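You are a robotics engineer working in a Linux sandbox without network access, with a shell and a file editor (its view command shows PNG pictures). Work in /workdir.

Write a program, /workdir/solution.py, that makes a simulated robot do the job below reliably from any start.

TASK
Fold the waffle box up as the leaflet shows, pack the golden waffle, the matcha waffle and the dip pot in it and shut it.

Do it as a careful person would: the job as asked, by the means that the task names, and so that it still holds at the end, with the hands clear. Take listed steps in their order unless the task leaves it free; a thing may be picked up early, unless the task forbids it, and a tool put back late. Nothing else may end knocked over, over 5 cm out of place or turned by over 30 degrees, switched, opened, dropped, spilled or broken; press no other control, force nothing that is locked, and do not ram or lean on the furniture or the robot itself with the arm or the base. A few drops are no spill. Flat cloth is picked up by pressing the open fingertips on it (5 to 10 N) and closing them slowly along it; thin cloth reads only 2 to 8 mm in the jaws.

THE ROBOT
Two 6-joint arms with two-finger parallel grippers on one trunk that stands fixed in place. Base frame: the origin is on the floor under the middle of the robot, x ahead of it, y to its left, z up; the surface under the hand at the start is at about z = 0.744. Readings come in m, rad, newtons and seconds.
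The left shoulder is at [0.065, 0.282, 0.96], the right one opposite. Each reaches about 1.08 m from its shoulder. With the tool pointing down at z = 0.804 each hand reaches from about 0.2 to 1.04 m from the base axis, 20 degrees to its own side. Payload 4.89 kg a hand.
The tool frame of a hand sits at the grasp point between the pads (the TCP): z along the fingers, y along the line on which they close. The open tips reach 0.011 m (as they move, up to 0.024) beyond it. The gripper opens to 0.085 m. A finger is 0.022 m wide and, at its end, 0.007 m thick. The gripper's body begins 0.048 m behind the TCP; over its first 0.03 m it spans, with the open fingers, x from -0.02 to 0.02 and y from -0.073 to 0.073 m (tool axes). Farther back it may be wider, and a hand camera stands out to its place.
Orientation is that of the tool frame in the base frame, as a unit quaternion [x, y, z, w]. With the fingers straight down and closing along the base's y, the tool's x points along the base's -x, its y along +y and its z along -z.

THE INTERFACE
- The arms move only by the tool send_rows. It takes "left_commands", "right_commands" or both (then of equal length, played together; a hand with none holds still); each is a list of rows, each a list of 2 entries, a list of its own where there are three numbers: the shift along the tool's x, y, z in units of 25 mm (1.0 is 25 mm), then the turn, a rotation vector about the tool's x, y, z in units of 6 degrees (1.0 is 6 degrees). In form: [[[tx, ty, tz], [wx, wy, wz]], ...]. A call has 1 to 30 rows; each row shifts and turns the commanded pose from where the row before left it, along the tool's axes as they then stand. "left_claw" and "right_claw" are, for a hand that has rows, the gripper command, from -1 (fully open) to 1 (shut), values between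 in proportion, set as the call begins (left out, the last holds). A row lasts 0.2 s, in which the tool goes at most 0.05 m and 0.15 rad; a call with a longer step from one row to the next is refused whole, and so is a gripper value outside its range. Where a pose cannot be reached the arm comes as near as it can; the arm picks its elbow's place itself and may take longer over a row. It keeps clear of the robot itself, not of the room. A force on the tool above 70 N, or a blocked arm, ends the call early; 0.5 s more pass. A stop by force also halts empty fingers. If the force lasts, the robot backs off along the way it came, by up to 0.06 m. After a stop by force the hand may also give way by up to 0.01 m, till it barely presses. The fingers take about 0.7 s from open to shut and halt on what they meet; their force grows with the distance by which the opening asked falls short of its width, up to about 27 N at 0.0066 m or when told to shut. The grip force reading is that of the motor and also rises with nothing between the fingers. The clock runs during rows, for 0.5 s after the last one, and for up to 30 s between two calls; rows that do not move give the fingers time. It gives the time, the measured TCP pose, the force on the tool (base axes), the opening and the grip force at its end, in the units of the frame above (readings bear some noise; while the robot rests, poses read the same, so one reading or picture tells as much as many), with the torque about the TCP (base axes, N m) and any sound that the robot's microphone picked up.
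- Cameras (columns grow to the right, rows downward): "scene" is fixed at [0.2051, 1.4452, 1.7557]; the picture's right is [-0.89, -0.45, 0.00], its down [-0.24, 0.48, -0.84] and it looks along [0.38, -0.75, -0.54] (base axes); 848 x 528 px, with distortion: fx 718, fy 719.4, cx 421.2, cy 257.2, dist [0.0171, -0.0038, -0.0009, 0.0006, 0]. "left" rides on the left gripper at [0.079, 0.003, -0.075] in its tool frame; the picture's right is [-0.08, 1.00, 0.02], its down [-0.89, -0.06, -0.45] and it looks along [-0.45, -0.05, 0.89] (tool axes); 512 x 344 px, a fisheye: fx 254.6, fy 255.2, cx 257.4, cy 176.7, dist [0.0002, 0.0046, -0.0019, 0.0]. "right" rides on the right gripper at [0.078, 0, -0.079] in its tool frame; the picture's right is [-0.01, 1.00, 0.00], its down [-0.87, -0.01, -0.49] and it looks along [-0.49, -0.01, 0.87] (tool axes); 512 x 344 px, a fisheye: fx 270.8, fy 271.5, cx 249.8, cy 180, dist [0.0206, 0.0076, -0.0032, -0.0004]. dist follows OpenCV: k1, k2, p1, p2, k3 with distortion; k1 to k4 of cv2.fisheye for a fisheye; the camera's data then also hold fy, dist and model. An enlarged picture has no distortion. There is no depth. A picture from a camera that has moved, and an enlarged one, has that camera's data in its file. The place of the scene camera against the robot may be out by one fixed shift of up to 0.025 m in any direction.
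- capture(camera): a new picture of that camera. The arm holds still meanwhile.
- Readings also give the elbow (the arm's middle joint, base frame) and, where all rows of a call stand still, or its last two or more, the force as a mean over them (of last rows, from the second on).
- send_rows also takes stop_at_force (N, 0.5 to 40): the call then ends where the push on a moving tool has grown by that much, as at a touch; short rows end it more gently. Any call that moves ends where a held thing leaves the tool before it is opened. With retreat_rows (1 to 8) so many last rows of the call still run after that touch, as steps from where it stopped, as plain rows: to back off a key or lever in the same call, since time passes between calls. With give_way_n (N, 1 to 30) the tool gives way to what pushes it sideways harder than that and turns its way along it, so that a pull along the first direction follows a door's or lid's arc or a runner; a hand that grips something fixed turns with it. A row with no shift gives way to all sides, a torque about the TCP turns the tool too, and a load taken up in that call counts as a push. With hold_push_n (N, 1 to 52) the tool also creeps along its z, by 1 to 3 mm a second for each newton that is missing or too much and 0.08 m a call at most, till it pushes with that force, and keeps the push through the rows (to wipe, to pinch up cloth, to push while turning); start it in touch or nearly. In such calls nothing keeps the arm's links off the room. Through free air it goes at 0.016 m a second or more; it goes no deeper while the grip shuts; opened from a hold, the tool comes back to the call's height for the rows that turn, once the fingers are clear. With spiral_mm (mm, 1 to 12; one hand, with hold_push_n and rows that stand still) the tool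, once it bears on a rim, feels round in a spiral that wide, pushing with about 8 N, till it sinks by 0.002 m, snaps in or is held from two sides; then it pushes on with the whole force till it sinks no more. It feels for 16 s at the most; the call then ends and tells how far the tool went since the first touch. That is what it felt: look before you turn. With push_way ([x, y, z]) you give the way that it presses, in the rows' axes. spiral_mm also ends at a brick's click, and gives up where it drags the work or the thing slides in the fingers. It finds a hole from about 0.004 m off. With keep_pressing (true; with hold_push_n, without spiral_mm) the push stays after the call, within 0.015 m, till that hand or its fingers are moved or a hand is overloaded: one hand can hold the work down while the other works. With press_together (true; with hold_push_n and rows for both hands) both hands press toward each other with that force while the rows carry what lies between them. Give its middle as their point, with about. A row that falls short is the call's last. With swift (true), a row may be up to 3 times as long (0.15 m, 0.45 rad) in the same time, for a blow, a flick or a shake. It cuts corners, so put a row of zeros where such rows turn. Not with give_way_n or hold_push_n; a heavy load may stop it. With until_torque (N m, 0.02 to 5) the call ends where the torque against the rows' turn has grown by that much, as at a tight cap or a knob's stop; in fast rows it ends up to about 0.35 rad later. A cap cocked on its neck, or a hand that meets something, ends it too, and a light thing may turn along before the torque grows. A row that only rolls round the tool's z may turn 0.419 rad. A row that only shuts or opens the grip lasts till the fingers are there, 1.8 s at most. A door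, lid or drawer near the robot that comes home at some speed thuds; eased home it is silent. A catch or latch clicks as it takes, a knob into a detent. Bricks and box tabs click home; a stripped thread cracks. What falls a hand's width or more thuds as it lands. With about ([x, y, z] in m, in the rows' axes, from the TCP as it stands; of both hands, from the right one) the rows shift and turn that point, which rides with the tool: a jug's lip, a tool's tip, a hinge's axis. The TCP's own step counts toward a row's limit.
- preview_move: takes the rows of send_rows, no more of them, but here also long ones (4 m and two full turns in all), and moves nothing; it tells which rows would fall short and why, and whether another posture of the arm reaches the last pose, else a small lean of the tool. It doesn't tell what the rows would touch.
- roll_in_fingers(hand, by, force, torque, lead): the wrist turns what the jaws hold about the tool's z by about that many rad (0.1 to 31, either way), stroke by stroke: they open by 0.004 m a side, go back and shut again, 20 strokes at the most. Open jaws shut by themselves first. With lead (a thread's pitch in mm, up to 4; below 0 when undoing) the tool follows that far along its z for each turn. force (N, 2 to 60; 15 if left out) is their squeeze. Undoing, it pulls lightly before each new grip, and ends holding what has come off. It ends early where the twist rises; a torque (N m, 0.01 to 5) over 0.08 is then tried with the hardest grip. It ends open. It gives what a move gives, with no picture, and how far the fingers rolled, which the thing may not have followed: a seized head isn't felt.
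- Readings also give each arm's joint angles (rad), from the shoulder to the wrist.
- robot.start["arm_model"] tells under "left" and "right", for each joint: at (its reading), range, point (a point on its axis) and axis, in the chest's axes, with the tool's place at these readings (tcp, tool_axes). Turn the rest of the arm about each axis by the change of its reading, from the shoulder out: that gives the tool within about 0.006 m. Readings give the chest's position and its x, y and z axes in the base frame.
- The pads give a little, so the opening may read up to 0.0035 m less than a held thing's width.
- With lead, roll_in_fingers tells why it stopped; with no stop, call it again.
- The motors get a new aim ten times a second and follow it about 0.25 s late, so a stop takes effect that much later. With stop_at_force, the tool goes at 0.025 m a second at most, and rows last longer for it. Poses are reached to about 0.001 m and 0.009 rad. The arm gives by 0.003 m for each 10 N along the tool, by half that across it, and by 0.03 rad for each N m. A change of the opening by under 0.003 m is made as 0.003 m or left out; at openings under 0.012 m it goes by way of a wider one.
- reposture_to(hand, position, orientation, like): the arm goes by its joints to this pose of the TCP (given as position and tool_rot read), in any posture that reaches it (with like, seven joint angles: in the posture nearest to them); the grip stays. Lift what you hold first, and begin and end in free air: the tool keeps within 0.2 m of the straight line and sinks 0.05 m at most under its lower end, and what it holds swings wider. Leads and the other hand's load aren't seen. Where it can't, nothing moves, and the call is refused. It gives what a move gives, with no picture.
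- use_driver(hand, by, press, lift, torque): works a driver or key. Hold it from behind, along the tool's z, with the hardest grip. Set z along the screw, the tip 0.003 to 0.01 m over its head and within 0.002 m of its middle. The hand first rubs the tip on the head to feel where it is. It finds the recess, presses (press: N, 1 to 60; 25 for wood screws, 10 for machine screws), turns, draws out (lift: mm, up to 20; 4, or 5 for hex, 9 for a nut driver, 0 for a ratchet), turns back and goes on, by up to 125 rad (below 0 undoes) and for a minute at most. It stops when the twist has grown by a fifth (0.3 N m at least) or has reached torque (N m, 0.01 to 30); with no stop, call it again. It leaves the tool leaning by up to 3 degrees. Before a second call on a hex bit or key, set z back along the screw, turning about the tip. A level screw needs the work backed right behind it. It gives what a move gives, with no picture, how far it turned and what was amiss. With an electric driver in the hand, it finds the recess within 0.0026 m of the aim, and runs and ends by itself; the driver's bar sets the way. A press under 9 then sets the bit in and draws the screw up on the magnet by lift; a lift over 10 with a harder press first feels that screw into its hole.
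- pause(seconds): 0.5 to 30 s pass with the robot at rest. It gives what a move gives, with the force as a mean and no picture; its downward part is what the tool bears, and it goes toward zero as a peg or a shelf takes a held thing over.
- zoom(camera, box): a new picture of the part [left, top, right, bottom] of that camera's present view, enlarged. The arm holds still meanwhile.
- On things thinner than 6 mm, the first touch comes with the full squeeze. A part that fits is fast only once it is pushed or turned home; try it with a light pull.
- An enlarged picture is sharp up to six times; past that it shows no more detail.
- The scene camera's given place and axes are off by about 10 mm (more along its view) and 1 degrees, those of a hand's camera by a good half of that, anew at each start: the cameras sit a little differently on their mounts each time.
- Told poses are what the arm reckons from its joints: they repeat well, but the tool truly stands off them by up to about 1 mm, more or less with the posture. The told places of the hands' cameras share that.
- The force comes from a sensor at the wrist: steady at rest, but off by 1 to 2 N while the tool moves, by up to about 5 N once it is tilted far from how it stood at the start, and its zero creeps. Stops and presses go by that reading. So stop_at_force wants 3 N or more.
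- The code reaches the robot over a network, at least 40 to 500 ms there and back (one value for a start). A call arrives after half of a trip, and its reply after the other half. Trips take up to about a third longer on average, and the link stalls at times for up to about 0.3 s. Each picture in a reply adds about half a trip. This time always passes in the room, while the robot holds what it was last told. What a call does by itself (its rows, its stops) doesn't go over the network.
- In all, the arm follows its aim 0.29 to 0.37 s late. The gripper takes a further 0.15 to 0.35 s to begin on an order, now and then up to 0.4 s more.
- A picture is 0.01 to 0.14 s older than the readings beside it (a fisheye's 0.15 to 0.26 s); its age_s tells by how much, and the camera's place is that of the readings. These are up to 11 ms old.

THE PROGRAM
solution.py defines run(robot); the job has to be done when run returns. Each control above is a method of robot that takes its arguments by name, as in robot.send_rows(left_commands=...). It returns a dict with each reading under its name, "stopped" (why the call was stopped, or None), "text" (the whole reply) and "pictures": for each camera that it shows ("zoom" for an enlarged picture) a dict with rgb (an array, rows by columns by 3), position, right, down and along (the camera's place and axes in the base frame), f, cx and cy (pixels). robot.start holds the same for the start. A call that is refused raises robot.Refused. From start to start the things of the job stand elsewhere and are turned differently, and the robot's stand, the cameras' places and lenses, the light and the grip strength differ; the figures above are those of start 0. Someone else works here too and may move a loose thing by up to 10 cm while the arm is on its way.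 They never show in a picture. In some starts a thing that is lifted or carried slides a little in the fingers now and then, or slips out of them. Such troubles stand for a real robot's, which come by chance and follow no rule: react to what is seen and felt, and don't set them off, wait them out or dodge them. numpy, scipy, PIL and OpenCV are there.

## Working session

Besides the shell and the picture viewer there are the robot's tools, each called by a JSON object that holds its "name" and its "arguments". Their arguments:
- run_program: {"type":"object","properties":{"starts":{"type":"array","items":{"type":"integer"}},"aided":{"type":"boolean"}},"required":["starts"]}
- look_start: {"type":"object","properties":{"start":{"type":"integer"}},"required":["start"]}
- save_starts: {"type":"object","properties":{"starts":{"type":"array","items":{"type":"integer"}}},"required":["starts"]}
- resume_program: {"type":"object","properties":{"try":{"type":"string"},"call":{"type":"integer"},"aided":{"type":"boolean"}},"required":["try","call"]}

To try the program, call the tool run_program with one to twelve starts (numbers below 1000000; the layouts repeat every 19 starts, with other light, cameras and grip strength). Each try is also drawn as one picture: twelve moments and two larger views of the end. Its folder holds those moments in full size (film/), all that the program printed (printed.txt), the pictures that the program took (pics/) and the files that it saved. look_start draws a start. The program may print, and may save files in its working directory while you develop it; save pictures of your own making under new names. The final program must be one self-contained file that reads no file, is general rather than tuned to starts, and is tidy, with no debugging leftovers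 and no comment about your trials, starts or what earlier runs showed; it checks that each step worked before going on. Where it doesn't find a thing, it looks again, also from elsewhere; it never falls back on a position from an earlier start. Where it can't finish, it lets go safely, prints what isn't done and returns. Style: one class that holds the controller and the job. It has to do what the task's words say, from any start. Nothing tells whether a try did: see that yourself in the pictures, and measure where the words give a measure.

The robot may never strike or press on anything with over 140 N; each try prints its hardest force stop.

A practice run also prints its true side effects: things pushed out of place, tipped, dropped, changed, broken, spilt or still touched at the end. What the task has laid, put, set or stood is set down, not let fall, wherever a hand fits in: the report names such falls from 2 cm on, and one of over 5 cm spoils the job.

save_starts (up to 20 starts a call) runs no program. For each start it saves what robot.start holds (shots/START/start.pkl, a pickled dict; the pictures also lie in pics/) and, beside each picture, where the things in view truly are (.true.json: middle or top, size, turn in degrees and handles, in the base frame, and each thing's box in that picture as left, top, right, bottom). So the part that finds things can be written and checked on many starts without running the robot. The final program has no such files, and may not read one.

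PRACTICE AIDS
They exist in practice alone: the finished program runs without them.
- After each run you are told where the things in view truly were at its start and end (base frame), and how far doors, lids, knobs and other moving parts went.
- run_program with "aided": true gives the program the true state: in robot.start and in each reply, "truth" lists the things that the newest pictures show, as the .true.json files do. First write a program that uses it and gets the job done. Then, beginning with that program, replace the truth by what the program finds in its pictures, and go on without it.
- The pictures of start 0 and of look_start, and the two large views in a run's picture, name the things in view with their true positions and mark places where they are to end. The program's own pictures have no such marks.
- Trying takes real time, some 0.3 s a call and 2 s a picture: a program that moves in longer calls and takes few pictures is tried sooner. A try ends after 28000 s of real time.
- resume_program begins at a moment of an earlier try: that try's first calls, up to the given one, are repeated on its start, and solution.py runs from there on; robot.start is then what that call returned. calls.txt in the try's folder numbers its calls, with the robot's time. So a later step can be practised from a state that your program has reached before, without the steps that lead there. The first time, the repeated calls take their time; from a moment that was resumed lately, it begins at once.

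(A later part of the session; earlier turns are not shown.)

```bash
cd /workdir && wc -l src/*.py && cat build.sh && cat src/a_model.py
```

```text
  294 src/a_model.py
  172 src/b_motion.py
  299 src/c_vision.py
  173 src/d_plan.py
   69 src/dbg.py
  205 src/e_fold.py
   28 src/g_run.py
 1240 total
#!/bin/bash
cd /workdir
if [ "$1" = final ]; then cat src/[a-z]_*.py | grep -v '#dbg$' > solution.py
else cat src/[a-z]_*.py src/dbg.py "$@" > solution.py; fi
python3 -m py_compile solution.py
"""Fold a card waffle box, pack two waffles and a dip pot in it and shut it.

Lengths are in mm, angles in degrees and forces in N. Poses are 4 x 4 matrices. A place is
(x, y, z, yaw). The box frame has its origin on the table under the middle of the box's floor,
with y toward the lid and z up.
"""
from contextlib import suppress
from itertools import product
from types import SimpleNamespace

import cv2
import numpy as np
from numpy.linalg import inv, norm
from scipy.optimize import least_squares
from scipy.spatial.transform import Rotation

X, Y, Z = np.eye(3)
DOWN = np.diag([-1.0, 1.0, -1.0])
HANDS = ('left', 'right')
OTHER = {'left': 'right', 'right': 'left'}
MIRROR = {'left': np.array([1.0, -1.0, 1.0]), 'right': np.ones(3)}
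ARM_BASE = np.array([60.0, -420.0, 960.0])  # of the right arm; the left one is its mirror image
TIP = np.array([0.0, 0.0, 24.2])  # middle of the shut fingertips, in the tool frame
OPEN = 85.0
TABLE_GUESS = 744.0
REST_HEIGHT = 1160.0  # a hand at this height is above the leaflet and the counter
LEAFLET_WIDTH, LEAFLET_LENGTH, LEAFLET_SLOPE = 420.0, 304.0, 60.0
POT_HEIGHT, WAFFLE_HEIGHT, WAFFLE_RIM = 24.0, 21.0, 8.0
FOODS = ('golden waffle', 'matcha waffle', 'dip pot')
FLOOR_SPOTS = list(product((-25, 0, 25), (-35, 0, 35)))  # where a finger may hold the box down
LID_SPOTS = list(product((-25, 0, 25), (160, 185, 210)))
LID_HELD = {'floor': 13, 'back wall': 13, 'lid': 0}  # the tray tips up while the lid is held down
LEANS = (0, -12, 12, -25, 25)


def cos(angle):
    return np.cos(np.radians(angle))


def sin(angle):
    return np.sin(np.radians(angle))


def vec(*values):
    return np.array(values, float)


def unit(v):
    return v / norm(v, axis=-1, keepdims=True)


def heading(v):
    return np.degrees(np.arctan2(v[..., 1], v[..., 0]))


def wrap(angle, period=360):
    return (angle + period / 2) % period - period / 2


def turn(axis, angle):
    return Rotation.from_rotvec(unit(axis) * np.radians(angle)).as_matrix()


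def rigid(position, rotation=np.eye(3)):
    pose = np.eye(4)
    pose[:3, :3], pose[:3, 3] = rotation, position
    return pose


def level(place):
    return rigid(place[:3], turn(Z, place[3]))


def apply(pose, points):
    return points @ pose[:3, :3].T + pose[:3, 3]


def tool(point, rotation, spot=TIP):
    """The tool pose that puts this spot of the tool at the point."""
    return rigid(point - rotation @ spot, rotation)


def tip_length(width):
    """How far the fingertips reach beyond the TCP at this opening."""
    return np.sqrt(57.5 ** 2 - (width / 2 - 5.7) ** 2) - 33


def fingertip(point, normal, rotation):
    """The pose in which the shut fingers just touch a face with this normal, over the point."""
    return tool(point + normal * (abs(normal @ rotation[:, :2]) @ (11, 7)), rotation)


def working_spot(way, width):
    """The lowest point of the shut fingers' middle, or of the outer pad when they are open."""
    return np.r_[np.clip(-20 * way.grip[2, :2], -1, 1) * (11, 7), tip_length(width)] + way.grip[0] * width / 2


def stroke(way, rows, width=0):
    """Tool poses for rows of (distance outside a crease, height, outward tilt of the hand)."""
    return [way.frame @ tool(vec(out, 0, up), turn(Y, tilt) @ way.grip, working_spot(way, width))
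            for out, up, tilt in rows]


def chain(*links):
    """(distance outside a crease, height) at the end of links of (length, angle) from it."""
    return sum((length * vec(cos(angle), sin(angle)) for length, angle in links), vec(0, 1.5))


def blank_panels():
    """Each panel's parent and its outline on the flat blank; the first edge is its crease."""
    def both(*half):
        return [(-half[0][0], half[0][1]), *half, *[(-x, y) for x, y in half[:0:-1]]]

    panels = {
        'floor': (None, both((91.5, 76.5), (91.5, -76.5))),
        'front wall': ('floor', both((92.6, -76.5), (92.6, -129.6))),
        'wall top': ('front wall', both((92.6, -129.6), (92.6, -136.3))),
        'inner wall': ('wall top', both((88.5, -136.3), (85.5, -187.7), (67, -187.7), (65, -190.8),
                                        (36, -190.8), (34, -187.7))),
        'back wall': ('floor', both((91, 76.5), (91, 129.7))),
        'lid': ('back wall', both((86.8, 129.7), (86.8, 272.6))),
        'flap': ('lid', both((81.3, 272.6), (69.8, 316.5))),
    }
    side = [(91.5, -73.3), (91.5, 73.3), (143.5, 73.3), (143.5, -73.3)]
    ear = [(94.2, 73.3), (142, 73.3), (142, 113.5), (132.2, 133.2), (94.2, 133.2)]
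    wing = [(86.8, 265.3), (86.8, 136), (95, 137.5), (104.3, 143.2), (113, 152.8), (122, 166.5),
            (130.8, 184.5), (130.8, 248)]
    for word, sx in (('left', -1), ('right', 1)):
        panels[word + ' side'] = ('floor', side * vec(sx, 1))
        panels[word + ' front ear'] = (word + ' side', ear * vec(sx, -1))
        panels[word + ' back ear'] = (word + ' side', ear * vec(sx, 1))
        panels[word + ' wing'] = ('lid', wing * vec(sx, 1))
    made = {}
    for name, (parent, outline) in panels.items():
        corners = np.c_[outline, np.full(len(outline), 1.5)]
        out = unit(np.cross(corners[1] - corners[0], Z))
        sense = np.sign((corners.mean(0) - corners[0]) @ out)
        rim, normals = [], []
        for a, b in zip(corners[1:], np.roll(corners, -1, 0)[1:]):
            count = int(norm(b - a) / 4.5)
            rim += [a + (b - a) * (k + 0.5) / count for k in range(count)]
            normals += [-sense * unit(np.cross(b - a, Z))] * count
        mask = cv2.fillPoly(np.zeros((700, 700), np.uint8), [np.int32(corners[:, :2] + 350.5)], 1)
        made[name] = SimpleNamespace(parent=parent, corners=corners, hinge=corners[:2].mean(0),
                                     out=sense * out, rim=np.array(rim), normals=np.array(normals),
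                                     mask=mask > 0)
    return made


PANELS = blank_panels()
HOLDS = [fingertip(np.zeros(3), Z, turn(Z, bearing) @ turn(Y, tilt) @ turn(Z, roll) @ DOWN)
         for bearing, tilt, roll in product(range(0, 360, 30), (20, 30, 40, 50), (0, 180))]


def panel_poses(box, angles):
    """What takes each panel from the flat blank to where it is at these fold angles."""
    poses = {None: box}
    for name, panel in PANELS.items():
        rotation = turn(np.cross(panel.out, Z), angles.get(name, 0))
        poses[name] = poses[panel.parent] @ tool(panel.hinge, rotation, panel.hinge)
    del poses[None]
    return poses


def wrist_axes(position, z):
    """Wrist centre, outward and sideways axes of the arm's plane, and the last link's axis."""
    wrist = position - 242 * z
    v = wrist - ARM_BASE
    pan = heading(v) - np.degrees(np.arcsin(134 / np.maximum(norm(v[:, :2], axis=1), 135)))
    out = np.c_[cos(pan), sin(pan), 0 * pan]
    side = np.cross(Z, out)
    return wrist, out, side, unit(np.cross(z, side))


def stances(hand, poses):
    """Poses as (position, direction of the fingers, roll of the last joint)."""
    x, z, position = (poses[:, :3, k] * MIRROR[hand] for k in (0, 2, 3))
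    back = -wrist_axes(position, z)[3]
    roll = np.degrees(np.arctan2((np.cross(back, x) * z).sum(1), (back * x).sum(1)))
    return np.c_[poses[:, :3, 3], poses[:, :3, 2], roll]


def stance_poses(hand, rows):
    z, roll = unit(rows[:, 3:6]) * MIRROR[hand], rows[:, 6:]
    back = -wrist_axes(rows[:, :3] * MIRROR[hand], z)[3]
    x, z = (back * cos(roll) + np.cross(z, back) * sin(roll)) * MIRROR[hand], z * MIRROR[hand]
    poses = np.tile(np.eye(4), (len(rows), 1, 1))
    poses[:, :3] = np.stack([x, np.cross(z, x), z, rows[:, :3]], 2)
    return poses


def arm_shape(hand, poses, width):
    """Balls round the arm at each pose (the fingers' first), and what it has to spare in reach."""
    poses = np.reshape(poses, (-1, 4, 4))
    z, position = (poses[:, :3, k] * MIRROR[hand] for k in (2, 3))
    wrist, out, side, link = wrist_axes(position, z)
    knuckle = wrist - 100 * link
    cuff = knuckle - 127 * side
    far, high = ((cuff - ARM_BASE) * out).sum(1), cuff[:, 2] - ARM_BASE[2]
    span = np.hypot(far, high)
    rise = np.arctan2(high, far) + np.arccos(np.clip((26961 + span ** 2) / (850 * span), -1, 1))
    elbow = ARM_BASE + 425 * (np.cos(rise)[:, None] * out + np.sin(rise)[:, None] * Z) + 7 * side
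    tip, half = tip_length(width), width / 2
    gripper = [((0, s * (half + 4), tip - 8), (0, s * (half + 12), tip - 36), 12, 3) for s in (-1, 1)]
    gripper += [((0, s * (half + 17), tip - 53), (0, s * (47 + half / 4), tip - 90), 17, 3) for s in (-1, 1)]
    gripper += [((0, -17, -80), (0, 17, -80), 29, 2), ((-40, 0, -112), (-40, 0, -95), 21, 2),
                ((0, 0, -112), (0, 0, -130), 40, 2), ((55, 0, -112), (82, 0, -99), 20, 2)]
    arm = [(position - 155 * z, wrist - 28 * z, 42, 5), (wrist + 10 * link, knuckle - 28 * link, 43, 5),
           (knuckle, cuff - 35 * side, 43, 6), (cuff, elbow, 43, 11), (elbow, elbow + 160 * side, 70, 3),
           (elbow + 131 * side, ARM_BASE + 150 * side, 60, 8)]
    local = np.concatenate([np.linspace(a, b, n) for a, b, _, n in gripper])
    centres = [local @ poses[:, :3, :3].transpose(0, 2, 1) + poses[:, None, :3, 3]]
    centres += [np.linspace(a, b, n, axis=1) * MIRROR[hand] for a, b, _, n in arm]
    radii = np.concatenate([[radius] * n for _, _, radius, n in gripper + arm])
    spare = np.minimum(np.minimum(810 - span, span - 200), 2 * (172 - abs(stances(hand, poses)[:, 6])))
    return SimpleNamespace(centres=np.concatenate(centres, 1), radii=radii, spare=spare)


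def arm_gaps(shape, other):
    """The least distance from each pose of one arm to any pose of the other."""
    a, b = shape.centres, other.centres.reshape(-1, 3)
    squares = (a * a).sum(2)[..., None] + (b * b).sum(1) - 2 * a @ b.T
    gaps = np.sqrt(np.maximum(squares, 0)) - np.tile(other.radii, len(other.centres))
    return (gaps.min(2) - shape.radii).min(1)


def block_gaps(points, blocks):
    """The distance of each point from the nearest block, given as (pose, half sizes)."""
    gaps = np.full(points.shape[:-1], 1e3)
    for pose, half in blocks:
        beyond = abs((points - pose[:3, 3]) @ pose[:3, :3]) - half
        gaps = np.minimum(gaps, norm(np.maximum(beyond, 0), axis=-1) + np.minimum(beyond.max(-1), 0))
    return gaps


def project(lens, eye, points):
    """Pixels of points, for a camera with this lens at the pose eye."""
    x, y, z = np.moveaxis((points - eye[:3, 3]) @ eye[:3, :3], -1, 0)
    k = lens.get('dist')
    if lens.get('model') == 'fisheye':
        radius = np.hypot(x, y) + 1e-9
        theta = np.minimum(np.arctan2(radius, z), 1.4)
        scale = theta * np.polyval([k[3], k[2], k[1], k[0], 1], theta ** 2) / radius
        u, v = x * scale, y * scale
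    else:
        u, v = (np.clip(c / np.maximum(z, 1), -1.5, 1.5) for c in (x, y))
        if k is not None:
            r2 = u * u + v * v
            scale = np.polyval([k[4], k[1], k[0], 1], r2)
            u, v = (u * scale + 2 * k[2] * u * v + k[3] * (r2 + 2 * u * u),
                    v * scale + 2 * k[3] * u * v + k[2] * (r2 + 2 * v * v))
    return np.stack([lens['f'] * u + lens['cx'], lens.get('fy', lens['f']) * v + lens['cy']], -1)


def sample(image, pixels):
    """The image's values between its pixels."""
    grid = np.float32(pixels).reshape(-1, pixels.shape[-2], 2)
    values = cv2.remap(image, grid, None, cv2.INTER_LINEAR, borderMode=cv2.BORDER_REPLICATE)
    return values.reshape(pixels.shape[:-1] + image.shape[2:])


class WaffleBoxJob:
    """The controller and the job. A step that goes wrong raises RuntimeError."""

    def __init__(self, robot):
        self.robot = robot
        self.reply = robot.start
        self.aim = {hand: self.pose(hand) for hand in HANDS}
        self.grip = {hand: self.width(hand) for hand in HANDS}
        self.tare = {hand: np.zeros(3) for hand in HANDS}
        self.lens, self.mount = {}, {}
        self.trim = {camera: np.eye(4) for camera in HANDS + ('scene',)}
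        self.place = vec(0, 0, TABLE_GUESS, 0)
        self.angles = {}
        self.corner = None  # the table's front right corner, with x into the table
        self.leaflet = None  # the middle of the leaflet's lower edge, with x to its back
        self.foods = {}
        self.retries = 0  # how often the present step has gone wrong
        self.holder = None  # the hand that holds the box down, and the spots that it stands among

    @property
    def box(self):
        return level(self.place)


    @property
    def far(self):
        """1 if the box's x axis points away from the robot, with the lid on the left; else -1."""
        return np.sign(self.box[:2, 0] @ self.place[:2])

    @property
    def near(self):
        """Which side of the box is nearer to the robot."""
        return 'left' if self.far > 0 else 'right'
```

```bash
cd /workdir && cat src/b_motion.py
```

```text
    # ------------------------------------------------------------------ moving

    def pose(self, hand):
        rotation = Rotation.from_quat(self.reply[hand + '_tool_rot']).as_matrix()
        return rigid(1000 * np.array(self.reply[hand + '_position']), rotation)

    def width(self, hand):
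        return 1000 * self.reply[hand + '_gripper_width']

    def force(self, hand):
        """The force on the tool since it was last in free air, in the box's axes."""
        return (self.reply[hand + '_ft_force'] - self.tare[hand]) @ self.box[:3, :3]

    def spot(self, hand, spot=TIP):
        """Where a spot of the tool is, in the box frame."""
        return apply(inv(self.box) @ self.pose(hand), spot)

    def move(self, paths, step=40, grip=None, wait=1, **options):
        """Take the hands together through their lists of poses. Returns why they stopped, if so."""
        self.grip.update(grip or {})
        tracks = {hand: [self.aim[hand]] for hand in paths}
        for goals in zip(*paths.values()):
            legs = [inv(track[-1]) @ goal for track, goal in zip(tracks.values(), goals)]
            legs = [(leg[:3, 3], Rotation.from_matrix(leg[:3, :3]).as_rotvec()) for leg in legs]
            count = 1 + int(max(max(norm(shift) / step, norm(spin) / 0.14) for shift, spin in legs))
            for track, (shift, spin) in zip(tracks.values(), legs):
                track += [track[-1] @ rigid(shift * t, Rotation.from_rotvec(spin * t).as_matrix())
                          for t in np.arange(1, count + 1) / count]
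        for track in tracks.values():
            track += track[-1:] * wait
        for first in range(0, len(track) - 1, 30):
            call = dict(options)
            for hand in tracks:
                part = tracks[hand][first:first + 31]
                rows = [inv(a) @ b for a, b in zip(part, part[1:])]
                call[hand + '_commands'] = [
                    [np.round(row[:3, 3] / 25, 7).tolist(),
                     np.round(Rotation.from_matrix(row[:3, :3]).as_rotvec(degrees=True) / 6, 7).tolist()]
                    for row in rows]
                if first == 0 and hand in (grip or {}):
                    call[hand + '_claw'] = float(np.clip(1 - 2 * grip[hand] / OPEN, -1, 1))
            self.reply = self.robot.send_rows(**call)
            self.heard_log()  #dbg
            stopped = self.reply['stopped'] or ('out of reach' if 'short by' in self.reply['text'] else None)
            for hand in tracks:
                self.aim[hand] = self.pose(hand) if stopped else tracks[hand][first:first + 31][-1]
            if stopped:
                return stopped
        return None

    def run_path(self, hand, path, width=None, **options):
        """Take one hand through poses in the box frame."""
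        grip = None if width is None else {hand: width}
        stopped = self.move({hand: [self.box @ pose for pose in path]}, grip=grip, **options)
        if stopped:
            raise RuntimeError(f'the {hand} arm stopped: {stopped}')

    def nudge(self, hand, shift, **options):
        self.run_path(hand, [rigid(shift) @ inv(self.box) @ self.aim[hand]], **options)

    def set_grip(self, hand, width):
        for _ in range(3):
            if not self.move({hand: [self.aim[hand]]}, grip={hand: width}, wait=4):
                return

    def pause(self, seconds):
        self.reply = self.robot.pause(seconds=seconds)

    def leaflet_sheet(self):
        """The pose of the leaflet's middle, with x up the sheet and z out of its face."""
        return level(self.leaflet) @ rigid(0, turn(Y, -LEAFLET_SLOPE)) @ rigid(X * LEAFLET_LENGTH / 2)

    def room_blocks(self):
        """Table, leaflet, counter and its shelf; until these are found, all as low as the leaflet."""
        if self.leaflet is None:
            return [(rigid((1300, 0, self.place[2])), vec(1000, 3000, LEAFLET_LENGTH * sin(LEAFLET_SLOPE)))]
        return [(rigid((0, 0, self.place[2] - 500)), vec(3000, 3000, 500)),
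                (self.leaflet_sheet(), vec(LEAFLET_LENGTH, LEAFLET_WIDTH, 0) / 2 + 6),
                (level(self.corner) @ rigid((0, -500, 0)), vec(3000, 500, 370)),
                (level(self.corner) @ rigid((0, -500, 350)), vec(3000, 612, 28))]

    def card_blocks(self, **changes):
        poses = panel_poses(self.box, {**self.angles, **changes})
        return [(poses[name] @ rigid((panel.corners.min(0) + panel.corners.max(0)) / 2),
                 np.ptp(panel.corners, axis=0) / 2 + 1.5 * Z) for name, panel in PANELS.items()]

    def food_blocks(self, but=None):
        return [(level(food.place) @ rigid(Z * food.size[2] / 2), food.size / 2)
                for name, food in self.foods.items() if name != but]

    def shape(self, hand):
        return arm_shape(hand, self.pose(hand), self.width(hand))

    @staticmethod
    def clearance(shape, blocks, other=None, skip=0):
        """Room to spare at each pose of an arm, not counting its first balls (skip)."""
        gaps = (block_gaps(shape.centres[:, skip:], blocks) - shape.radii[skip:]).min(1)
        if other is not None:
            gaps = np.minimum(gaps, arm_gaps(shape, other))
        return np.minimum(gaps, shape.spare)

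    def route(self, hand, goal, width):
        """Poses on a free way to the goal, and the most by which they lack clearance."""
        start, end, rest = stances(hand, np.array([self.aim[hand], goal, self.rest_pose(hand)]))
        blocks = self.room_blocks() + self.card_blocks() + self.food_blocks()
        other = self.shape(OTHER[hand])
        random = np.random.default_rng(0)

        def raised(stance, height):
            return np.r_[stance[:2], max(stance[2], self.place[2] + height), stance[3:]]

        def ways():
            for height in (0, 120, 180, 250, 320):
                yield start, raised(start, height), raised(end, height), end
            for _ in range(120):
                via = random.dirichlet((1, 1, 1)) @ np.array([start, end, rest])
                via += random.normal(size=7) * (60, 60, 40, 0.25, 0.25, 0, 30)
                heights = random.uniform(60, 280, 3)
                yield start, raised(start, heights[0]), raised(via, heights[1]), raised(end, heights[2]), end

        best = None
        for way in ways():
            rows = [start]
            for a, b in zip(way, way[1:]):
                steps = norm(b[:3] - a[:3]) / 38, norm(b[3:6] - a[3:6]) / 0.12, abs(b[6] - a[6]) / 7
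                if max(steps) > 0:
                    rows += [*np.linspace(a, b, int(max(steps)) + 2)[1:], b]
            poses = stance_poses(hand, np.array(rows))
            gaps = self.clearance(arm_shape(hand, poses, width), blocks, other)
            count = np.arange(len(gaps))
            wanted = np.minimum(15, np.minimum(gaps[0] + 2 * count, gaps[-1] + 2 * count[::-1]))
            lack = (wanted - gaps).max()
            if best is None or lack < best[1]:
                best = poses, lack
            if lack < 2:
                break
        return best

    def travel(self, hand, goal, width=None):
        """Go through free air to a pose in the base frame."""
        width = self.grip[hand] if width is None else width
        if width < self.grip[hand]:
            self.set_grip(hand, width)
        poses, lack = self.route(hand, goal, width)
        self.note('travel', hand, len(poses), 'lack %.1f' % lack) if lack > 2 else 0  #dbg
        if lack > 11:
            raise RuntimeError(f'the {hand} arm has no free way')
        stopped = self.move({hand: poses}, grip={hand: width}, wait=2)
        if stopped:
            raise RuntimeError(f'the {hand} arm stopped: {stopped}')
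        miss = self.pose(hand) - goal
        if norm(miss[:3, 3]) > 1.5 or norm(miss[:3, :3]) > 0.018:
            self.note('resync', hand, miss[:3, 3], '%.3f' % norm(miss[:3, :3]))  #dbg
            self.aim[hand] = self.pose(hand)
            self.move({hand: [goal]}, wait=2)
        self.tare[hand] = np.array(self.reply[hand + '_ft_force'])

    def rest_pose(self, hand):
        """A pose near the arm's base, swung as far from the box as the room allows."""
        base = ARM_BASE * MIRROR[hand]
        poses = []
        for swing in range(50 if hand == 'left' or self.corner is not None else 0, -30, -10):
            rotation = turn(Z, heading(self.place[:3] - base) - swing * MIRROR[hand][1])
            poses.append(rigid(base + rotation @ vec(420, 0, REST_HEIGHT - base[2]), rotation @ DOWN))
        gaps = self.clearance(arm_shape(hand, poses, OPEN), self.room_blocks())
        return poses[np.argmax(np.minimum(gaps, 60))]

    def park(self, hand):
        goal = self.rest_pose(hand)
        if norm(self.aim[hand][:3, 3] - goal[:3, 3]) > 30:
            self.travel(hand, goal)
```

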